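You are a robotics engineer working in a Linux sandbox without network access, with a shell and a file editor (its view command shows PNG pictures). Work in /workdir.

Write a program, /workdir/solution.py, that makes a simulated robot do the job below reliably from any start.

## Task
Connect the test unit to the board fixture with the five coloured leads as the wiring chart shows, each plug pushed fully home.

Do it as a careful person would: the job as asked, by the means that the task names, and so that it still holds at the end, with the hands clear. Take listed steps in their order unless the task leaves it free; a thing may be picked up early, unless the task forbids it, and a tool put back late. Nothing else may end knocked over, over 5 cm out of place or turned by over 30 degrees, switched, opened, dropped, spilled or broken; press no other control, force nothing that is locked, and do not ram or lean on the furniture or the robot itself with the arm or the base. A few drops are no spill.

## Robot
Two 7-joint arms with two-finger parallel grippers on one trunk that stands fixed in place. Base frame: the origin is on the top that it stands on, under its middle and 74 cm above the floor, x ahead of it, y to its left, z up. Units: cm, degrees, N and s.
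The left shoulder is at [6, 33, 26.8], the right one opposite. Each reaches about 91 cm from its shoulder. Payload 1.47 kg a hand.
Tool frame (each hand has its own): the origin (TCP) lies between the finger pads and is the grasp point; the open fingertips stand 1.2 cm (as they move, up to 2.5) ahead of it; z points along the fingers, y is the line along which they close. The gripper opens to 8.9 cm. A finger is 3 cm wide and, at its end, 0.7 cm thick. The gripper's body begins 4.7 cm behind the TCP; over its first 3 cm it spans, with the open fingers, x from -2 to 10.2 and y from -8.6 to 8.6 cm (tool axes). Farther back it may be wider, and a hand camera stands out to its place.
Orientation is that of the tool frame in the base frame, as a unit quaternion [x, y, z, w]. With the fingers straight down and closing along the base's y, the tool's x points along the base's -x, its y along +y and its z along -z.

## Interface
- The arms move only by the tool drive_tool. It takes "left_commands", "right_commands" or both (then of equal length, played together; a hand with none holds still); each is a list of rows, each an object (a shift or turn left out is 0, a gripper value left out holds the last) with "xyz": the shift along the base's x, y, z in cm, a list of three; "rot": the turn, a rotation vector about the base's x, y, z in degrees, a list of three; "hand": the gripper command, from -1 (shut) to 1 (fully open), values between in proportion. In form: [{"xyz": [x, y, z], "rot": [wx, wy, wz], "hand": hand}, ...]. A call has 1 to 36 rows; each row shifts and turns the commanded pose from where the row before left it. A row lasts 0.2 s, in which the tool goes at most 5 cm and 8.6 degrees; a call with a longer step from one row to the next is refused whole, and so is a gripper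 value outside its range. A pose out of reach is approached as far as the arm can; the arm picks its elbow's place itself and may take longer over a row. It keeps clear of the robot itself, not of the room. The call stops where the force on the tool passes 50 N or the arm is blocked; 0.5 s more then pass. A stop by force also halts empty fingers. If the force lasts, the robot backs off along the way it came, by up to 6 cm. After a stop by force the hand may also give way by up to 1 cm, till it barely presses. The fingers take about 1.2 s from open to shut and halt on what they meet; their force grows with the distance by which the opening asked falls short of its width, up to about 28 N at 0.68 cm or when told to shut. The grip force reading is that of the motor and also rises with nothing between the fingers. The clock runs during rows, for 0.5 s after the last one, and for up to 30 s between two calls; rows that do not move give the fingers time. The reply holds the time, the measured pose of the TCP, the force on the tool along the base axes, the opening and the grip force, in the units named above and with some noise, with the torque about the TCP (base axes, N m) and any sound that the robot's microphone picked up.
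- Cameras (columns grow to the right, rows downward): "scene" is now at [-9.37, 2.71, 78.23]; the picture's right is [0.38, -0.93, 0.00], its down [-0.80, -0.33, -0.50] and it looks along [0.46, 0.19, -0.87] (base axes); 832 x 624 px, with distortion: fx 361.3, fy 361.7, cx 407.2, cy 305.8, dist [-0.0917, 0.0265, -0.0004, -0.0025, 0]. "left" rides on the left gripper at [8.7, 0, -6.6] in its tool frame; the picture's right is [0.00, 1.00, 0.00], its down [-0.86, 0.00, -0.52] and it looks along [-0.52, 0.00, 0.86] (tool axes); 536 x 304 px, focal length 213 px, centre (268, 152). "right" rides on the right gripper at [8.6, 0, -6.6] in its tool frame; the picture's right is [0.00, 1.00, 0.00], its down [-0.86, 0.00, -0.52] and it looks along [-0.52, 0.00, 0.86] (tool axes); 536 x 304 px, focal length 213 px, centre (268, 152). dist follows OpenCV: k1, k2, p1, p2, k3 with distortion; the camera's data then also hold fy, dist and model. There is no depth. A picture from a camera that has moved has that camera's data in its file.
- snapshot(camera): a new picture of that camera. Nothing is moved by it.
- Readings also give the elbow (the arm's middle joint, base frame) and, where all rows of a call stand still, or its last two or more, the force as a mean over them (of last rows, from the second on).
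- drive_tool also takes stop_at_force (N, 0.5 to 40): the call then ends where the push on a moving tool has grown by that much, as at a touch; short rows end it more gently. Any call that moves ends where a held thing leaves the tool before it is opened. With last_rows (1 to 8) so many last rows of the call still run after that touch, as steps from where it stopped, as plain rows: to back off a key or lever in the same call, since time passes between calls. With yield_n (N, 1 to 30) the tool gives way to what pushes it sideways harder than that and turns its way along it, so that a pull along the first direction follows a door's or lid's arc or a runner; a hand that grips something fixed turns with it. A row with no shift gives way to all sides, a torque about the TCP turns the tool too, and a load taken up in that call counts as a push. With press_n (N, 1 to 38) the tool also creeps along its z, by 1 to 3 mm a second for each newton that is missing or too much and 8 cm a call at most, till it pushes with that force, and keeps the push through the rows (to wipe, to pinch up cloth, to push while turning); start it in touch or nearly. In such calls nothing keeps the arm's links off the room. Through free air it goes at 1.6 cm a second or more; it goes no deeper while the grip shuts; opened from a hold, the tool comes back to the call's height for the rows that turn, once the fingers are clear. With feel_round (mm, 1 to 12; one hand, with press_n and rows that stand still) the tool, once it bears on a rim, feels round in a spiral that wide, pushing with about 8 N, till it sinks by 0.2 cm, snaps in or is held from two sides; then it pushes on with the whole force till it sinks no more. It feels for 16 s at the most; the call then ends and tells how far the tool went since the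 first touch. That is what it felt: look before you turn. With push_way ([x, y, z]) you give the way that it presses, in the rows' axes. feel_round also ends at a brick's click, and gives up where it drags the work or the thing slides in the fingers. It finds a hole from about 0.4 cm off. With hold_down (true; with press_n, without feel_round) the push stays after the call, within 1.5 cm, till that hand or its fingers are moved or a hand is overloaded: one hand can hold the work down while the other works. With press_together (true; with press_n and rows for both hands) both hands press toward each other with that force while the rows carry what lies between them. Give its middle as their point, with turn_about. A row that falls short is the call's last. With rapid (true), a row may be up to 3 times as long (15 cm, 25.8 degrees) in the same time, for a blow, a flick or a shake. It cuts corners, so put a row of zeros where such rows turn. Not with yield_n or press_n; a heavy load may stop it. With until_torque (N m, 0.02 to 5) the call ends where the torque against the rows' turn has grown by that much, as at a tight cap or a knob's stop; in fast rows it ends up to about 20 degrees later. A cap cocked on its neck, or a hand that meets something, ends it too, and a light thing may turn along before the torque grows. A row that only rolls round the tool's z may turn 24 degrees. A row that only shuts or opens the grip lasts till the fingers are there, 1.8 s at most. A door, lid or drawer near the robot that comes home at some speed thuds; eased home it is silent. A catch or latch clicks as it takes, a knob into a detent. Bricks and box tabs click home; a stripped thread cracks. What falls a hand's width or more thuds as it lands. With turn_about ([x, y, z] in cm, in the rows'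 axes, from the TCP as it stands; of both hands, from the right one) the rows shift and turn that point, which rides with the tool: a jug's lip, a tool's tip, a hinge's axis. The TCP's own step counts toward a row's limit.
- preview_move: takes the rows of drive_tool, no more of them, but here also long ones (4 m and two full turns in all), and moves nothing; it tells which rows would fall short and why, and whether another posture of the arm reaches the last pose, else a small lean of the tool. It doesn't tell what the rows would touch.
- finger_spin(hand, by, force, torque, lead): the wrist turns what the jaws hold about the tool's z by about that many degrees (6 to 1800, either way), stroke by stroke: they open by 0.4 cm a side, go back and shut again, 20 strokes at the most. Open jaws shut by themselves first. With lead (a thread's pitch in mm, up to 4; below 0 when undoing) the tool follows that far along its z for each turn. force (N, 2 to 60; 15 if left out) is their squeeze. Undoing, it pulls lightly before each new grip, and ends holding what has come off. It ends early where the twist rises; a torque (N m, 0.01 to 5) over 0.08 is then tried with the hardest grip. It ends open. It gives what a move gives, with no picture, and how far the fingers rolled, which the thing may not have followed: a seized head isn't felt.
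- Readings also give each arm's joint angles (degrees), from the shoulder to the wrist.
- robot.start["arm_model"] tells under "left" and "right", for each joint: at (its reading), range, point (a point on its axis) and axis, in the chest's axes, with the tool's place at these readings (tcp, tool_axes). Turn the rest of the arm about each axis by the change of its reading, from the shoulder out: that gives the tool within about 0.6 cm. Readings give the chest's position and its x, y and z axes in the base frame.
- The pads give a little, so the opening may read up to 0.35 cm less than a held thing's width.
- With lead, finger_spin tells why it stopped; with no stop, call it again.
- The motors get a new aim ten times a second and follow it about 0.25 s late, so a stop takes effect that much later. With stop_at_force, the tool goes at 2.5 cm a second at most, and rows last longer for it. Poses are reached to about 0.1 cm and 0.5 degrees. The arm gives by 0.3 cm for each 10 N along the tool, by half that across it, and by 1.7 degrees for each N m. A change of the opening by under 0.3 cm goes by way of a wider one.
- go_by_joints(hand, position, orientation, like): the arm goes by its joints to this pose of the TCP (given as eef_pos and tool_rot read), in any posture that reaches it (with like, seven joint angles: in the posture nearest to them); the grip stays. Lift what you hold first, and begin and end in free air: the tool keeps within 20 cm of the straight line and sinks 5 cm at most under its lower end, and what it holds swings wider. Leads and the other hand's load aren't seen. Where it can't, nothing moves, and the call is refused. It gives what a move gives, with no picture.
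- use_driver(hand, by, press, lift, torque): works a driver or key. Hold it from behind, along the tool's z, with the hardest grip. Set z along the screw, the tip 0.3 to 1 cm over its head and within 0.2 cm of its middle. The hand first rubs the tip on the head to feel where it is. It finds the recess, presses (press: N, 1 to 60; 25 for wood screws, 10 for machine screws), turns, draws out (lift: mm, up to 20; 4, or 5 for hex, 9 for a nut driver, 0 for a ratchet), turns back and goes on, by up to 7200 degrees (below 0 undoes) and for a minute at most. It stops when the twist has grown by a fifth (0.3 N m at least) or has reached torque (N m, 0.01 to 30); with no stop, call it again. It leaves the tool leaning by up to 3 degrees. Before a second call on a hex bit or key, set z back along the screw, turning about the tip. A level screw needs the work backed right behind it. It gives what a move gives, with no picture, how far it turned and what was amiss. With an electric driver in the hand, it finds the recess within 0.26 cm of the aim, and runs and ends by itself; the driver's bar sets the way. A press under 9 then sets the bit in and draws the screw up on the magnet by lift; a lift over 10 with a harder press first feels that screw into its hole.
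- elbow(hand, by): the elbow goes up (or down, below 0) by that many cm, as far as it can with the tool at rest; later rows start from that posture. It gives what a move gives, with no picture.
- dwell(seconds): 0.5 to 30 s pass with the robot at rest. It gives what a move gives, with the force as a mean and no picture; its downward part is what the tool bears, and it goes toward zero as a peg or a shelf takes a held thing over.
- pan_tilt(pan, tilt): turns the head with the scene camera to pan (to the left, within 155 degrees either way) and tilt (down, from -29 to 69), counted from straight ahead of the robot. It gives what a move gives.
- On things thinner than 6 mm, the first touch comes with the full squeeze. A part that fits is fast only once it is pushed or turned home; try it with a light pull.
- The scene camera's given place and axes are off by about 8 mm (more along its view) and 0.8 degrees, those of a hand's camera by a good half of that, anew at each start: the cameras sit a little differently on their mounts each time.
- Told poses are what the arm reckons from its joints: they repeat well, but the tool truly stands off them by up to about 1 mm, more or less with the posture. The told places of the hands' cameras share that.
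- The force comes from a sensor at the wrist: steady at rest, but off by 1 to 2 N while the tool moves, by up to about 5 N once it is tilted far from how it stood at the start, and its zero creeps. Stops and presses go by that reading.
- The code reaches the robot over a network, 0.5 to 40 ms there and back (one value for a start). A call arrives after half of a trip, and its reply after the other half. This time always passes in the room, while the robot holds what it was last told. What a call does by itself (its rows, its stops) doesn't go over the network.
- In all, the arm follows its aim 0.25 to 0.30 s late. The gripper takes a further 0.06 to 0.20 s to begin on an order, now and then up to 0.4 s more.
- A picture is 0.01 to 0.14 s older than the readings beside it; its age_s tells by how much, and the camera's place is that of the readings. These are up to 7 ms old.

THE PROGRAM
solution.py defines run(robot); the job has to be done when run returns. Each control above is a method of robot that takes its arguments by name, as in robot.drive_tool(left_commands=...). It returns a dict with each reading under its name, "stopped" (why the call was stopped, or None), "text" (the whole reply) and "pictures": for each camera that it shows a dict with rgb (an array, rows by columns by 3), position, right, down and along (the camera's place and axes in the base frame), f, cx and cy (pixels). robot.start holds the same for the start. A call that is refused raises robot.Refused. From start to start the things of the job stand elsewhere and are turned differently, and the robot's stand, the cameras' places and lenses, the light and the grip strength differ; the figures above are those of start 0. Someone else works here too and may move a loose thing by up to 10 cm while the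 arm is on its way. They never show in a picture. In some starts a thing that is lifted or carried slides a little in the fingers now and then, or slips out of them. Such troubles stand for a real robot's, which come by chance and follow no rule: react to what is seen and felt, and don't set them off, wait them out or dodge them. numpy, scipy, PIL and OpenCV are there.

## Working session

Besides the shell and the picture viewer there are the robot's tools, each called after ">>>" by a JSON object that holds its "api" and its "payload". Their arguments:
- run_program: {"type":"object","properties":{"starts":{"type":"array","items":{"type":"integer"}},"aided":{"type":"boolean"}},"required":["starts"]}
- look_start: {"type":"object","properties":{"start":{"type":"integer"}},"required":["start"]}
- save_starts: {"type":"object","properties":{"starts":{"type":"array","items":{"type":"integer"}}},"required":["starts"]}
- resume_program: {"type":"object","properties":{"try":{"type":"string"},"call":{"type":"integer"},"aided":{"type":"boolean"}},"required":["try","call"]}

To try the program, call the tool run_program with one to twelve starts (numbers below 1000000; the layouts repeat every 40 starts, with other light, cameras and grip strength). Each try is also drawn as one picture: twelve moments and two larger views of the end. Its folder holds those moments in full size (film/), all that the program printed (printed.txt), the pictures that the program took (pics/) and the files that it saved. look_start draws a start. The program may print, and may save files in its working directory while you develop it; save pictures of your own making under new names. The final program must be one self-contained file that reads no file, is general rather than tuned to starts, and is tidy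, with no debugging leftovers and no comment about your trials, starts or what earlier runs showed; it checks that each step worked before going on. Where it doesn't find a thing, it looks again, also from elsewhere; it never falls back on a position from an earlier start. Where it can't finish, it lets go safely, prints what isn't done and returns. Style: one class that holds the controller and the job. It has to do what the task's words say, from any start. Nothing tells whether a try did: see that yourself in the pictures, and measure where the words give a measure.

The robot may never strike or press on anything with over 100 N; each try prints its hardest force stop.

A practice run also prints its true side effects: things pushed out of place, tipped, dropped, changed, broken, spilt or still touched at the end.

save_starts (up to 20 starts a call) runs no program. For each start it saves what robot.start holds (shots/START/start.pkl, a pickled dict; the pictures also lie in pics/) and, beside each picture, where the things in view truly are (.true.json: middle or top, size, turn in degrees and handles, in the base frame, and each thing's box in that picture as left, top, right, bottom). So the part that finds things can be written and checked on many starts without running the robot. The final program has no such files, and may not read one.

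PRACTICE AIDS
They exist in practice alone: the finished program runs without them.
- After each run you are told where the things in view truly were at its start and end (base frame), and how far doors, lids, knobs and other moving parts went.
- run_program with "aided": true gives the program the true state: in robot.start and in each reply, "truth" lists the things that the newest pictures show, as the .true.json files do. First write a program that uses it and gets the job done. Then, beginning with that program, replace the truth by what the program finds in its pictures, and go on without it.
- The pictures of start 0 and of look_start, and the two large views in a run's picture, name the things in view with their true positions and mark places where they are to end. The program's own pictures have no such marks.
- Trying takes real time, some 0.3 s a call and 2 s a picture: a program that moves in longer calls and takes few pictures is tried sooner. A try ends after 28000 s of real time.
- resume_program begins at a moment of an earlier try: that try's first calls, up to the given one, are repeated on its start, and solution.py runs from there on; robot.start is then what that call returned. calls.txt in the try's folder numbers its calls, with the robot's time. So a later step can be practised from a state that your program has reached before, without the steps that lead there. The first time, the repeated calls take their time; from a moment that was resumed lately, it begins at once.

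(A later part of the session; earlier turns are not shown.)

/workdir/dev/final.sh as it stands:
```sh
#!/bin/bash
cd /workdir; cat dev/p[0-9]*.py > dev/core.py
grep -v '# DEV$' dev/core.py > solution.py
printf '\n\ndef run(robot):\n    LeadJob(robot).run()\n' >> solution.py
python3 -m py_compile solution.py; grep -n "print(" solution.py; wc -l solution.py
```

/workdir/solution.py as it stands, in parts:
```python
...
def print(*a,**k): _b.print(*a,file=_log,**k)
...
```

>>> {"api": "run_program", "payload": {"starts": [418,419,420,421,422,423,424,425,426,427,428,429]}}

```text
start 418: the program ran to its end; ended at 462 s after 242 calls; force stops 0; side effects: none; picture: runs/032_start418/film.png
truly, at the start (base frame, cm): yellow test lead middle [50.9, 10.3, 0.3]; yellow plug middle [34.2, -7.2, 0.7], turned 89.0 degrees; yellow plug middle [67.6, 27.8, 0.7], turned 30.0 degrees; red test lead middle [44.5, 12.8, 0.3]; red plug middle [29.1, -5.9, 0.7], turned 45.0 degrees; red plug middle [59.9, 31.4, 0.7], turned 10.0 degrees; green test lead middle [43.0, 19.1, 0.3]; green plug middle [26.0, 1.8, 0.7], turned 33.0 degrees; green plug middle [60.0, 36.2, 0.7], turned 44.0 degrees; black test lead middle [32.3, 20.2, 0.3]; black plug middle [12.4, 6.5, 0.7], turned 16.0 degrees; black plug middle [52.2, 34.0, 0.7], turned 40.0 degrees; blue test lead middle [45.7, 26.5, 0.3]; blue plug middle [26.8, 11.5, 0.7], turned 11.0 degrees; blue plug middle [64.6, 41.7, 0.7], turned 41.0 degrees
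truly, at the end (base frame, cm): yellow test lead middle [42.2, 18.5, 1.9]; yellow plug middle [26.4, 19.6, 4.0], turned -126.0 degrees; yellow plug middle [41.4, 34.5, 4.0], turned 47.0 degrees; red test lead middle [37.9, 15.1, 1.9]; red plug middle [21.0, 14.2, 4.0], turned -114.0 degrees; red plug middle [38.7, 31.9, 4.0], turned 16.0 degrees; green test lead middle [47.6, 24.0, 1.8]; green plug middle [31.8, 24.9, 4.0], turned -133.0 degrees; green plug middle [46.8, 39.9, 4.0], turned 30.0 degrees; black test lead middle [41.5, 19.7, 1.8]; black plug middle [23.7, 16.9, 4.0], turned -140.0 degrees; black plug middle [44.1, 37.2, 4.0], turned 54.0 degrees; blue test lead middle [46.7, 24.8, 1.8]; blue plug middle [29.1, 22.3, 4.0], turned -146.0 degrees; blue plug middle [49.4, 42.6, 4.0], turned 153.0 degrees

start 419: the program ran to its end; ended at 614 s after 334 calls; force stops 0; side effects: none; picture: runs/032_start419/film.png
truly, at the start (base frame, cm): yellow test lead middle [47.9, 13.0, 0.3]; yellow plug middle [33.1, -6.1, 0.7], turned 95.0 degrees; yellow plug middle [62.8, 32.1, 0.7], turned 36.0 degrees; red test lead middle [30.4, 5.1, 0.5]; red plug middle [13.6, -11.7, 0.7], turned 81.0 degrees; red plug middle [41.6, 26.1, 0.9], turned -12.0 degrees; green test lead middle [35.1, 27.5, 0.3]; green plug middle [20.4, 8.4, 0.7], turned 20.0 degrees; green plug middle [49.7, 46.8, 0.7], turned 17.0 degrees; black test lead middle [25.7, 7.5, 0.3]; black plug middle [8.3, -9.3, 0.7], turned 21.0 degrees; black plug middle [43.2, 24.1, 0.7], turned -117.0 degrees; blue test lead middle [30.5, 18.8, 0.3]; blue plug middle [14.6, 0.6, 0.7], turned 36.0 degrees; blue plug middle [46.4, 36.9, 0.7], turned 78.0 degrees; wiring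 chart middle [37.4, 72.7, 13.3], turned 33.0 degrees
truly, at the end (base frame, cm): yellow test lead middle [35.0, 11.2, 2.1]; yellow plug middle [19.3, 12.5, 4.0], turned -150.0 degrees; yellow plug middle [34.4, 27.4, 4.0], turned -132.0 degrees; red test lead middle [31.0, 8.0, 2.2]; red plug middle [13.9, 7.1, 4.0], turned -143.0 degrees; red plug middle [31.6, 24.8, 4.0], turned 74.0 degrees; green test lead middle [40.9, 17.3, 1.8]; green plug middle [24.7, 17.9, 4.0], turned -162.0 degrees; green plug middle [39.7, 32.9, 4.0], turned 142.0 degrees; black test lead middle [34.4, 12.5, 1.8]; black plug middle [16.6, 9.8, 4.0], turned -133.0 degrees; black plug middle [37.0, 30.2, 4.0], turned -123.0 degrees; blue test lead middle [38.8, 17.4, 2.0]; blue plug middle [22.0, 15.2, 4.0], turned -136.0 degrees; blue plug middle [42.4, 35.5, 4.0], turned 97.0 degrees

start 420: the program ran to its end; ended at 460 s after 243 calls; force stops 0; side effects: none; picture: runs/032_start420/film.png
truly, at the start (base frame, cm): yellow test lead middle [50.9, 12.2, 0.3]; yellow plug middle [34.3, -4.2, 0.7], turned 85.0 degrees; yellow plug middle [65.5, 31.2, 0.7], turned 81.0 degrees; red test lead middle [40.6, 5.7, 0.4]; red plug middle [22.2, -9.8, 0.7], turned 97.0 degrees; red plug middle [60.2, 19.7, 0.7], turned 31.0 degrees; green test lead middle [47.6, 19.7, 0.3]; green plug middle [29.9, 3.2, 0.7], turned 32.0 degrees; green plug middle [65.3, 36.2, 0.7], turned 44.0 degrees; black test lead middle [35.1, 21.2, 0.3]; black plug middle [15.2, 7.5, 0.7], turned 32.0 degrees; black plug middle [55.1, 34.8, 0.7], turned 40.0 degrees; blue test lead middle [42.6, 22.8, 0.4]; blue plug middle [25.4, 8.6, 0.7], turned 80.0 degrees; blue plug middle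 [55.7, 42.2, 0.7], turned 140.0 degrees
truly, at the end (base frame, cm): yellow test lead middle [42.2, 18.5, 2.0]; yellow plug middle [26.4, 19.6, 4.0], turned -73.0 degrees; yellow plug middle [41.4, 34.6, 4.0], turned -122.0 degrees; red test lead middle [37.7, 14.8, 1.9]; red plug middle [21.0, 14.2, 4.0], turned 8.0 degrees; red plug middle [38.7, 31.8, 4.0], turned -140.0 degrees; green test lead middle [48.2, 24.6, 1.9]; green plug middle [31.8, 24.9, 4.0], turned 57.0 degrees; green plug middle [46.8, 39.9, 4.0], turned 88.0 degrees; black test lead middle [41.5, 19.6, 1.9]; black plug middle [23.7, 16.9, 4.0], turned 73.0 degrees; black plug middle [44.1, 37.2, 4.0], turned -147.0 degrees; blue test lead middle [46.7, 24.8, 1.8]; blue plug middle [29.1, 22.3, 4.0], turned -146.0 degrees; blue plug middle [49.4, 42.6, 4.0], turned -144.0 degrees

start 421: the program ran to its end; ended at 489 s after 258 calls; force stops 0; side effects: none; picture: runs/032_start421/film.png
truly, at the start (base frame, cm): yellow test lead middle [49.8, 13.4, 0.3]; yellow plug middle [33.1, -4.1, 0.7], turned 89.0 degrees; yellow plug middle [66.5, 30.9, 0.7], turned 30.0 degrees; red test lead middle [40.4, 8.2, 0.3]; red plug middle [24.0, -9.6, 0.7], turned 42.0 degrees; red plug middle [56.8, 26.0, 0.7], turned 7.0 degrees; green test lead middle [47.5, 20.9, 0.3]; green plug middle [29.4, 4.8, 0.7], turned 29.0 degrees; green plug middle [65.6, 37.0, 0.7], turned 40.0 degrees; black test lead middle [29.5, 17.8, 0.3]; black plug middle [13.3, -0.1, 0.7], turned 29.0 degrees; black plug middle [45.7, 35.9, 0.7], turned 54.0 degrees; blue test lead middle [37.8, 29.7, 0.3]; blue plug middle [20.8, 12.4, 0.7], turned 18.0 degrees; blue plug middle [54.6, 47.0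, 0.7], turned 48.0 degrees; wiring chart middle [46.8, 72.8, 13.3], turned 23.0 degrees
truly, at the end (base frame, cm): yellow test lead middle [38.4, 14.7, 1.9]; yellow plug middle [22.8, 16.0, 4.0], turned -146.0 degrees; yellow plug middle [37.9, 31.0, 4.0], turned -166.0 degrees; red test lead middle [34.1, 11.3, 1.9]; red plug middle [17.5, 10.7, 4.0], turned -92.0 degrees; red plug middle [35.2, 28.3, 4.0], turned 43.0 degrees; green test lead middle [45.1, 21.9, 1.9]; green plug middle [28.2, 21.4, 4.0], turned -162.0 degrees; green plug middle [43.2, 36.4, 4.0], turned 138.0 degrees; black test lead middle [38.0, 16.1, 1.9]; black plug middle [20.2, 13.3, 4.0], turned -121.0 degrees; black plug middle [40.6, 33.6, 4.0], turned -136.0 degrees; blue test lead middle [43.2, 21.4, 1.7]; blue plug middle [25.5, 18.7, 4.0], turned -136.0 degrees; blue plug middle [45.9, 39.0, 4.0], turned -144.0 degrees

start 422: the program ran to its end; ended at 453 s after 241 calls; force stops 0; side effects: none; picture: runs/032_start422/film.png
truly, at the start (base frame, cm): yellow test lead middle [28.6, 10.7, 0.4]; yellow plug middle [15.6, -9.7, 0.7], turned -72.0 degrees; yellow plug middle [41.5, 31.1, 0.7], turned 157.0 degrees; red test lead middle [41.5, 4.5, 0.3]; red plug middle [23.4, -11.6, 0.7], turned 37.0 degrees; red plug middle [59.7, 20.5, 0.7], turned 2.0 degrees; green test lead middle [42.7, 16.4, 0.3]; green plug middle [24.2, 0.7, 0.7], turned 30.0 degrees; green plug middle [61.1, 32.0, 0.7], turned 41.0 degrees; black test lead middle [33.1, 13.0, 0.3]; black plug middle [15.6, -3.4, 0.7], turned -73.0 degrees; black plug middle [50.2, 29.9, 0.7], turned 33.0 degrees; blue test lead middle [32.0, 17.4, 0.4]; blue plug middle [15.0, 0.2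, 0.7], turned -50.0 degrees; blue plug middle [48.6, 34.9, 0.7], turned 117.0 degrees; wiring chart middle [42.4, 66.7, 13.3], turned 32.0 degrees
truly, at the end (base frame, cm): yellow test lead middle [34.0, 10.6, 1.8]; yellow plug middle [19.3, 12.5, 4.0], turned 38.0 degrees; yellow plug middle [34.3, 27.5, 4.0], turned -134.0 degrees; red test lead middle [30.9, 7.9, 2.3]; red plug middle [13.9, 7.1, 4.0], turned 39.0 degrees; red plug middle [31.7, 24.7, 4.0], turned -142.0 degrees; green test lead middle [41.2, 17.6, 1.9]; green plug middle [24.7, 17.9, 4.0], turned -134.0 degrees; green plug middle [39.7, 32.9, 4.0], turned 145.0 degrees; black test lead middle [34.9, 13.3, 1.8]; black plug middle [16.6, 9.8, 4.0], turned -128.0 degrees; black plug middle [37.0, 30.2, 4.0], turned 11.0 degrees; blue test lead middle [38.8, 17.3, 2.0]; blue plug middle [22.0, 15.2, 4.0], turned -142.0 degrees; blue plug middle [42.4, 35.5, 4.0], turned 53.0 degrees

start 423: the program ran to its end; ended at 497 s after 259 calls; force stops 0; side effects: none; picture: runs/032_start423/film.png
truly, at the start (base frame, cm): yellow test lead middle [41.8, 0.8, 0.3]; yellow plug middle [24.8, -16.4, 0.7], turned 88.0 degrees; yellow plug middle [58.8, 18.1, 0.7], turned 29.0 degrees; red test lead middle [42.9, 11.2, 0.3]; red plug middle [27.2, -7.2, 0.7], turned 62.0 degrees; red plug middle [59.0, 29.2, 0.7], turned 10.0 degrees; green test lead middle [39.2, 17.2, 0.3]; green plug middle [23.2, -0.4, 0.7], turned 35.0 degrees; green plug middle [57.1, 33.0, 0.7], turned 2.0 degrees; black test lead middle [33.9, 7.9, 0.4]; black plug middle [21.5, -12.6, 0.7], turned 65.0 degrees; black plug middle [46.7, 28.4, 0.7], turned 56.0 degrees; blue test lead middle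 [36.4, 26.6, 0.3]; blue plug middle [22.5, 6.8, 0.7], turned 28.0 degrees; blue plug middle [50.1, 46.6, 0.7], turned 58.0 degrees; wiring chart middle [36.0, 71.6, 13.3], turned 27.0 degrees
truly, at the end (base frame, cm): yellow test lead middle [33.8, 10.7, 2.0]; yellow plug middle [19.3, 12.5, 4.0], turned -132.0 degrees; yellow plug middle [34.3, 27.5, 4.0], turned 42.0 degrees; red test lead middle [31.3, 8.4, 2.1]; red plug middle [13.9, 7.1, 4.0], turned -113.0 degrees; red plug middle [31.6, 24.8, 4.0], turned 30.0 degrees; green test lead middle [41.0, 17.5, 1.8]; green plug middle [24.7, 17.9, 4.0], turned -136.0 degrees; green plug middle [39.7, 32.9, 4.0], turned 68.0 degrees; black test lead middle [34.5, 12.5, 2.3]; black plug middle [16.6, 9.8, 4.0], turned -105.0 degrees; black plug middle [37.0, 30.2, 4.0], turned 25.0 degrees; blue test lead middle [39.8, 17.9, 1.8]; blue plug middle [22.0, 15.2, 4.0], turned -126.0 degrees; blue plug middle [42.4, 35.5, 4.0], turned -132.0 degrees

start 424: the program ran to its end; ended at 468 s after 245 calls; force stops 0; side effects: none; picture: runs/032_start424/film.png
truly, at the start (base frame, cm): yellow test lead middle [50.7, 10.0, 0.3]; yellow plug middle [34.2, -7.7, 0.7], turned 90.0 degrees; yellow plug middle [67.2, 27.8, 0.7], turned 31.0 degrees; red test lead middle [46.0, 15.6, 0.3]; red plug middle [29.4, -2.0, 0.7], turned 42.0 degrees; red plug middle [62.6, 33.2, 0.7], turned 7.0 degrees; green test lead middle [46.0, 31.5, 0.3]; green plug middle [27.7, 15.6, 0.7], turned -57.0 degrees; green plug middle [64.4, 47.2, 0.7], turned -89.0 degrees; black test lead middle [36.1, 14.3, 0.3]; black plug middle [18.8, -2.7, 0.7], turned 26.0 degrees; black plug middle [53.3, 31.3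, 0.7], turned 50.0 degrees; blue test lead middle [32.4, 21.5, 0.3]; blue plug middle [14.1, 5.6, 0.7], turned 19.0 degrees; blue plug middle [50.9, 37.1, 0.7], turned 36.0 degrees; wiring chart middle [41.2, 74.9, 13.3], turned 25.0 degrees
truly, at the end (base frame, cm): yellow test lead middle [42.2, 18.5, 1.9]; yellow plug middle [26.4, 19.6, 4.0], turned -51.0 degrees; yellow plug middle [41.4, 34.5, 4.0], turned 59.0 degrees; red test lead middle [37.8, 15.0, 1.8]; red plug middle [21.0, 14.2, 4.0], turned -70.0 degrees; red plug middle [38.7, 31.9, 4.0], turned -140.0 degrees; green test lead middle [48.6, 25.2, 2.0]; green plug middle [31.8, 24.9, 4.0], turned -137.0 degrees; green plug middle [46.8, 39.9, 4.0], turned 165.0 degrees; black test lead middle [41.5, 19.6, 1.9]; black plug middle [23.7, 16.9, 4.0], turned 23.0 degrees; black plug middle [44.1, 37.3, 4.0], turned -80.0 degrees; blue test lead middle [46.5, 24.6, 1.8]; blue plug middle [29.1, 22.3, 4.0], turned -140.0 degrees; blue plug middle [49.4, 42.6, 4.0], turned -135.0 degrees

start 425: the program ran to its end; ended at 447 s after 242 calls; force stops 0; side effects: none; picture: runs/032_start425/film.png
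truly, at the start (base frame, cm): yellow test lead middle [50.2, 11.3, 0.3]; yellow plug middle [33.3, -6.0, 0.7], turned 89.0 degrees; yellow plug middle [67.1, 28.6, 0.7], turned 29.0 degrees; red test lead middle [46.9, 15.2, 0.3]; red plug middle [29.9, -2.1, 0.7], turned 40.0 degrees; red plug middle [63.9, 32.3, 0.7], turned 5.0 degrees; green test lead middle [44.3, 26.2, 0.4]; green plug middle [31.6, 6.5, 0.7], turned 106.0 degrees; green plug middle [56.5, 46.7, 0.7], turned 71.0 degrees; black test lead middle [33.4, 22.4, 0.3]; black plug middle [12.6, 9.9, 0.7], turned -105.0 degrees; black plug middle [53.6, 35.8, 0.7], turned -143.0 degrees; blue test lead middle [43.7, 25.2, 0.3]; blue plug middle [24.3, 11.2, 0.7], turned 6.0 degrees; blue plug middle [62.1, 40.7, 0.7], turned 45.0 degrees; wiring chart middle [53.8, 76.2, 13.3], turned 30.0 degrees
truly, at the end (base frame, cm): yellow test lead middle [42.2, 18.5, 1.9]; yellow plug middle [26.4, 19.6, 4.0], turned -100.0 degrees; yellow plug middle [41.4, 34.5, 4.0], turned 114.0 degrees; red test lead middle [37.9, 15.1, 1.9]; red plug middle [21.0, 14.2, 4.0], turned -97.0 degrees; red plug middle [38.7, 31.9, 4.0], turned -178.0 degrees; green test lead middle [48.0, 25.0, 1.7]; green plug middle [31.8, 24.9, 4.0], turned -122.0 degrees; green plug middle [46.8, 39.9, 4.0], turned -136.0 degrees; black test lead middle [41.3, 19.5, 1.8]; black plug middle [23.7, 16.9, 4.0], turned -135.0 degrees; black plug middle [44.1, 37.2, 4.0], turned 40.0 degrees; blue test lead middle [46.7, 24.7, 2.1]; blue plug middle [29.1, 22.3, 4.0], turned -139.0 degrees; blue plug middle [49.4, 42.6, 4.0], turned -174.0 degrees

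start 426: the program ran to its end; ended at 518 s after 274 calls; force stops 0; side effects: none; picture: runs/032_start426/film.png
truly, at the start (base frame, cm): yellow test lead middle [52.2, 18.2, 0.3]; yellow plug middle [34.6, 1.5, 0.7], turned 99.0 degrees; yellow plug middle [69.7, 34.8, 0.7], turned 18.0 degrees; red test lead middle [41.2, 10.0, 0.3]; red plug middle [23.9, -6.9, 0.7], turned -97.0 degrees; red plug middle [58.9, 26.6, 0.7], turned -91.0 degrees; green test lead middle [49.9, 23.3, 0.3]; green plug middle [31.5, 7.7, 0.7], turned 28.0 degrees; green plug middle [68.4, 39.0, 0.7], turned 39.0 degrees; black test lead middle [28.2, 20.9, 0.3]; black plug middle [10.0, 4.9, 0.7], turned -22.0 degrees; black plug middle [46.2, 37.1, 0.7], turned 168.0 degrees; blue test lead middle [40.0, 27.8, 0.3]; blue plug middle [21.1, 12.7, 0.7], turned 11.0 degrees; blue plug middle [58.8, 43.1, 0.7], turned 42.0 degrees; wiring chart middle [49.3, 78.1, 13.3], turned 38.0 degrees
truly, at the end (base frame, cm): yellow test lead middle [42.0, 18.3, 2.0]; yellow plug middle [26.4, 19.6, 4.0], turned -165.0 degrees; yellow plug middle [41.4, 34.5, 4.0], turned -179.0 degrees; red test lead middle [37.8, 14.9, 1.9]; red plug middle [21.0, 14.2, 4.0], turned -120.0 degrees; red plug middle [38.7, 31.9, 4.0], turned 35.0 degrees; green test lead middle [48.5, 25.0, 1.9]; green plug middle [31.8, 24.9, 4.0], turned -147.0 degrees; green plug middle [46.8, 39.9, 4.0], turned -168.0 degrees; black test lead middle [41.4, 19.6, 1.8]; black plug middle [23.7, 16.9, 4.0], turned -126.0 degrees; black plug middle [44.1, 37.2, 4.0], turned -144.0 degrees; blue test lead middle [46.6, 24.7, 1.9]; blue plug middle [29.1, 22.3, 4.0], turned -140.0 degrees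; blue plug middle [49.4, 42.6, 4.0], turned 163.0 degrees

start 427: the program ran to its end; ended at 489 s after 264 calls; force stops 0; side effects: none; picture: runs/032_start427/film.png
truly, at the start (base frame, cm): yellow test lead middle [33.8, 1.4, 0.4]; yellow plug middle [14.4, -13.0, 0.7], turned 64.0 degrees; yellow plug middle [53.6, 15.2, 0.7], turned -51.0 degrees; red test lead middle [33.0, -1.6, 0.3]; red plug middle [18.1, -20.3, 0.7], turned 47.0 degrees; red plug middle [47.0, 18.0, 0.7], turned 61.0 degrees; green test lead middle [42.1, 9.7, 0.4]; green plug middle [25.2, -7.4, 0.7], turned 50.0 degrees; green plug middle [59.5, 26.4, 0.7], turned 84.0 degrees; black test lead middle [23.1, 6.5, 0.3]; black plug middle [3.2, -7.4, 0.7], turned -156.0 degrees; black plug middle [42.4, 21.1, 0.7], turned -147.0 degrees; blue test lead middle [34.4, 18.6, 0.3]; blue plug middle [15.3, 3.6, 0.7], turned -11.0 degrees; blue plug middle [53.2, 33.8, 0.7], turned 40.0 degrees; wiring chart middle [45.3, 70.5, 13.3], turned 33.0 degrees
truly, at the end (base frame, cm): yellow test lead middle [35.0, 11.2, 2.0]; yellow plug middle [19.3, 12.5, 4.0], turned 39.0 degrees; yellow plug middle [34.4, 27.4, 4.0], turned 44.0 degrees; red test lead middle [30.9, 8.1, 1.9]; red plug middle [13.9, 7.1, 4.0], turned -134.0 degrees; red plug middle [31.6, 24.8, 4.0], turned 33.0 degrees; green test lead middle [41.2, 17.8, 1.9]; green plug middle [24.7, 17.9, 4.0], turned -134.0 degrees; green plug middle [39.7, 32.8, 4.0], turned 59.0 degrees; black test lead middle [34.4, 12.5, 1.9]; black plug middle [16.6, 9.8, 4.0], turned -132.0 degrees; black plug middle [37.0, 30.2, 4.0], turned -134.0 degrees; blue test lead middle [39.5, 17.7, 1.8]; blue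 plug middle [22.0, 15.2, 4.0], turned -137.0 degrees; blue plug middle [42.4, 35.5, 4.0], turned 91.0 degrees

start 428: the program ran to its end; ended at 464 s after 245 calls; force stops 0; side effects: none; picture: runs/032_start428/film.png
truly, at the start (base frame, cm): yellow test lead middle [49.9, 10.3, 0.3]; yellow plug middle [33.6, -7.6, 0.7], turned 91.0 degrees; yellow plug middle [66.2, 28.2, 0.7], turned 31.0 degrees; red test lead middle [38.2, 4.3, 0.3]; red plug middle [22.9, -14.4, 0.7], turned 46.0 degrees; red plug middle [53.6, 23.0, 0.7], turned 11.0 degrees; green test lead middle [42.0, 11.2, 0.3]; green plug middle [26.8, -7.6, 0.7], turned 38.0 degrees; green plug middle [57.3, 30.0, 0.7], turned 50.0 degrees; black test lead middle [37.0, 14.4, 0.3]; black plug middle [20.9, -3.6, 0.7], turned 29.0 degrees; black plug middle [53.0, 32.6, 0.7], turned 54.0 degrees; blue test lead middle [33.7, 21.9, 0.3]; blue plug middle [17.6, 3.9, 0.7], turned 20.0 degrees; blue plug middle [49.8, 40.0, 0.7], turned 51.0 degrees; wiring chart middle [43.0, 76.6, 13.3], turned 38.0 degrees
truly, at the end (base frame, cm): yellow test lead middle [37.7, 14.4, 2.2]; yellow plug middle [22.9, 16.0, 4.0], turned -133.0 degrees; yellow plug middle [37.9, 31.0, 4.0], turned 89.0 degrees; red test lead middle [35.0, 12.0, 2.2]; red plug middle [17.5, 10.7, 4.0], turned -46.0 degrees; red plug middle [35.2, 28.3, 4.0], turned 28.0 degrees; green test lead middle [44.4, 20.7, 1.9]; green plug middle [28.2, 21.4, 4.0], turned -104.0 degrees; green plug middle [43.3, 36.3, 4.0], turned 36.0 degrees; black test lead middle [38.0, 16.1, 1.9]; black plug middle [20.2, 13.3, 4.0], turned -99.0 degrees; black plug middle [40.5, 33.7, 4.0], turned 69.0 degrees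; blue test lead middle [43.0, 21.2, 1.8]; blue plug middle [25.5, 18.7, 4.0], turned -160.0 degrees; blue plug middle [45.9, 39.1, 4.0], turned -138.0 degrees

start 429: the program ran to its end; ended at 502 s after 272 calls; force stops 0; side effects: none; picture: runs/032_start429/film.png
truly, at the start (base frame, cm): yellow test lead middle [48.6, 18.6, 0.4]; yellow plug middle [36.5, -2.3, 0.7], turned 110.0 degrees; yellow plug middle [61.3, 39.2, 0.7], turned -57.0 degrees; red test lead middle [29.3, 3.0, 0.3]; red plug middle [13.9, -15.6, 0.7], turned 45.0 degrees; red plug middle [44.9, 21.5, 0.7], turned 10.0 degrees; green test lead middle [41.5, 7.1, 0.3]; green plug middle [26.7, -11.9, 0.7], turned 36.0 degrees; green plug middle [56.3, 26.0, 0.7], turned 60.0 degrees; black test lead middle [26.8, 16.2, 0.4]; black plug middle [10.0, -1.2, 0.7], turned 5.0 degrees; black plug middle [44.2, 33.0, 0.7], turned 58.0 degrees; blue test lead middle [33.9, 24.0, 0.4]; blue plug middle [18.6, 5.3, 0.7], turned 92.0 degrees; blue plug middle [49.1, 42.7, 0.7], turned -22.0 degrees
truly, at the end (base frame, cm): yellow test lead middle [35.3, 11.8, 2.1]; yellow plug middle [19.3, 12.5, 4.0], turned -121.0 degrees; yellow plug middle [34.3, 27.5, 4.0], turned 118.0 degrees; red test lead middle [30.4, 7.6, 1.8]; red plug middle [13.9, 7.1, 4.0], turned -79.0 degrees; red plug middle [31.6, 24.8, 4.0], turned -23.0 degrees; green test lead middle [39.2, 16.5, 1.8]; green plug middle [24.7, 17.9, 4.0], turned -133.0 degrees; green plug middle [39.7, 32.9, 4.0], turned 26.0 degrees; black test lead middle [34.3, 12.5, 1.8]; black plug middle [16.6, 9.8, 4.0], turned -133.0 degrees; black plug middle [37.1, 30.1, 4.0], turned -136.0 degrees; blue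 test lead middle [39.8, 17.9, 1.8]; blue plug middle [22.0, 15.2, 4.0], turned -136.0 degrees; blue plug middle [42.4, 35.5, 4.0], turned -134.0 degrees
```

```bash
cd /workdir; python3 dev/sl.py 32 | cut -c1-200 | grep -v "rocked True [-0-9.]*$" | grep -v "plain)"; dev/final.sh; cp solution.py dev/final_v3.py; grep -n -E "DEV|open\(|pickle|truth|_tb|start [0-9]|trial|SWEEP_FIRST" solution.py; python3 -m pyflakes solution.py 2>&1 | head; awk 'length>125' solution.py | wc -l; python3 - <<'EOF'
import ast,re
src=open('/workdir/solution.py').read()
t=ast.parse(src)
names=[n.name for n in ast.walk(t) if isinstance(n,ast.FunctionDef)]
consts=[x.id for n in t.body if isinstance(n,ast.Assign) for tg in n.targets for x in ast.walk(tg) if isinstance(x,ast.Name)]
print('unused:',[n for n in names+consts if len(re.findall(r'\b'+n+r'\b',src))<2])
print('classes:',[n.name for n in t.body if isinstance(n,ast.ClassDef)])
EOF
```

```text
== 418 
END 10 462.1
== 419 
50 PULL green 0 [-14.4 5.] left [26.7 -0.5] [27.5 5.4]
85 SWEEP green 0 [-12.4 4.6] right [-7.5 4.4 2.7] -26.0 85.0
114 PULL red 1 [12.6 7.6] left [1.7 12.8] [-4.2 19.]
303 H blue1 [25.7 1.4] L (0, 0, 18)
321 SWEEP blue 1 [25.7 1.4] left [21. 3.6 2.7] -26.0 320.9
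500 PULL blue 1 [26.1 4.7] left [-2.7 12.8] [-7.5 14.2]
END 10 613.6
== 420 
END 10 459.8
== 421 
51 SWEEP blue 0 [-16.2 2.4] right [-12. 2.4 2.6] -36.0 51.1
END 10 489.2
== 422 
END 10 453.0
== 423 
382 PULL red 0 [-23.1 21.4] right [-18.2 23.] [-16.4 17.3]
END 10 497.4
== 424 
172 H black1 [13.7 16.] L  cu0.79/0.0
END 10 467.9
== 425 
END 10 447.0
== 426 
52 SWEEP blue 0 [-20.8 2.5] right [-16.5 2.4 2.6] -36.0 51.9
207 SWEEP black 1 [14.6 1.9] left [10.5 3.9 2.7] -26.0 206.8
END 10 517.9
== 427 
49 SWEEP blue 0 [-21.4 4.9] right [-16.5 5.1 2.7] -26.0 48.8
158 H black1 [9.4 11.4] L 
440 H red0 [-29.9 23.] R (0, 14, 0)
END 10 489.2
== 428 
END 10 464.2
== 429 
128 H black1 [21.3 4.6] L (0, 0, 13)
408 H red0 [-34.5 17.2] R (0, 14, 0)
422 H red0 [-34.5 17.2] L  put down at [-24.2 18.8 3.]
END 10 501.8
1551:            print("Stopped:", trouble)
1554:        print("Not connected: " + ", ".join(undone) if undone else "All five leads are connected as the chart shows.")
1558 solution.py
python3.13: No module named pyflakes
0
unused: ['__init__']
classes: ['LeadJob']
```

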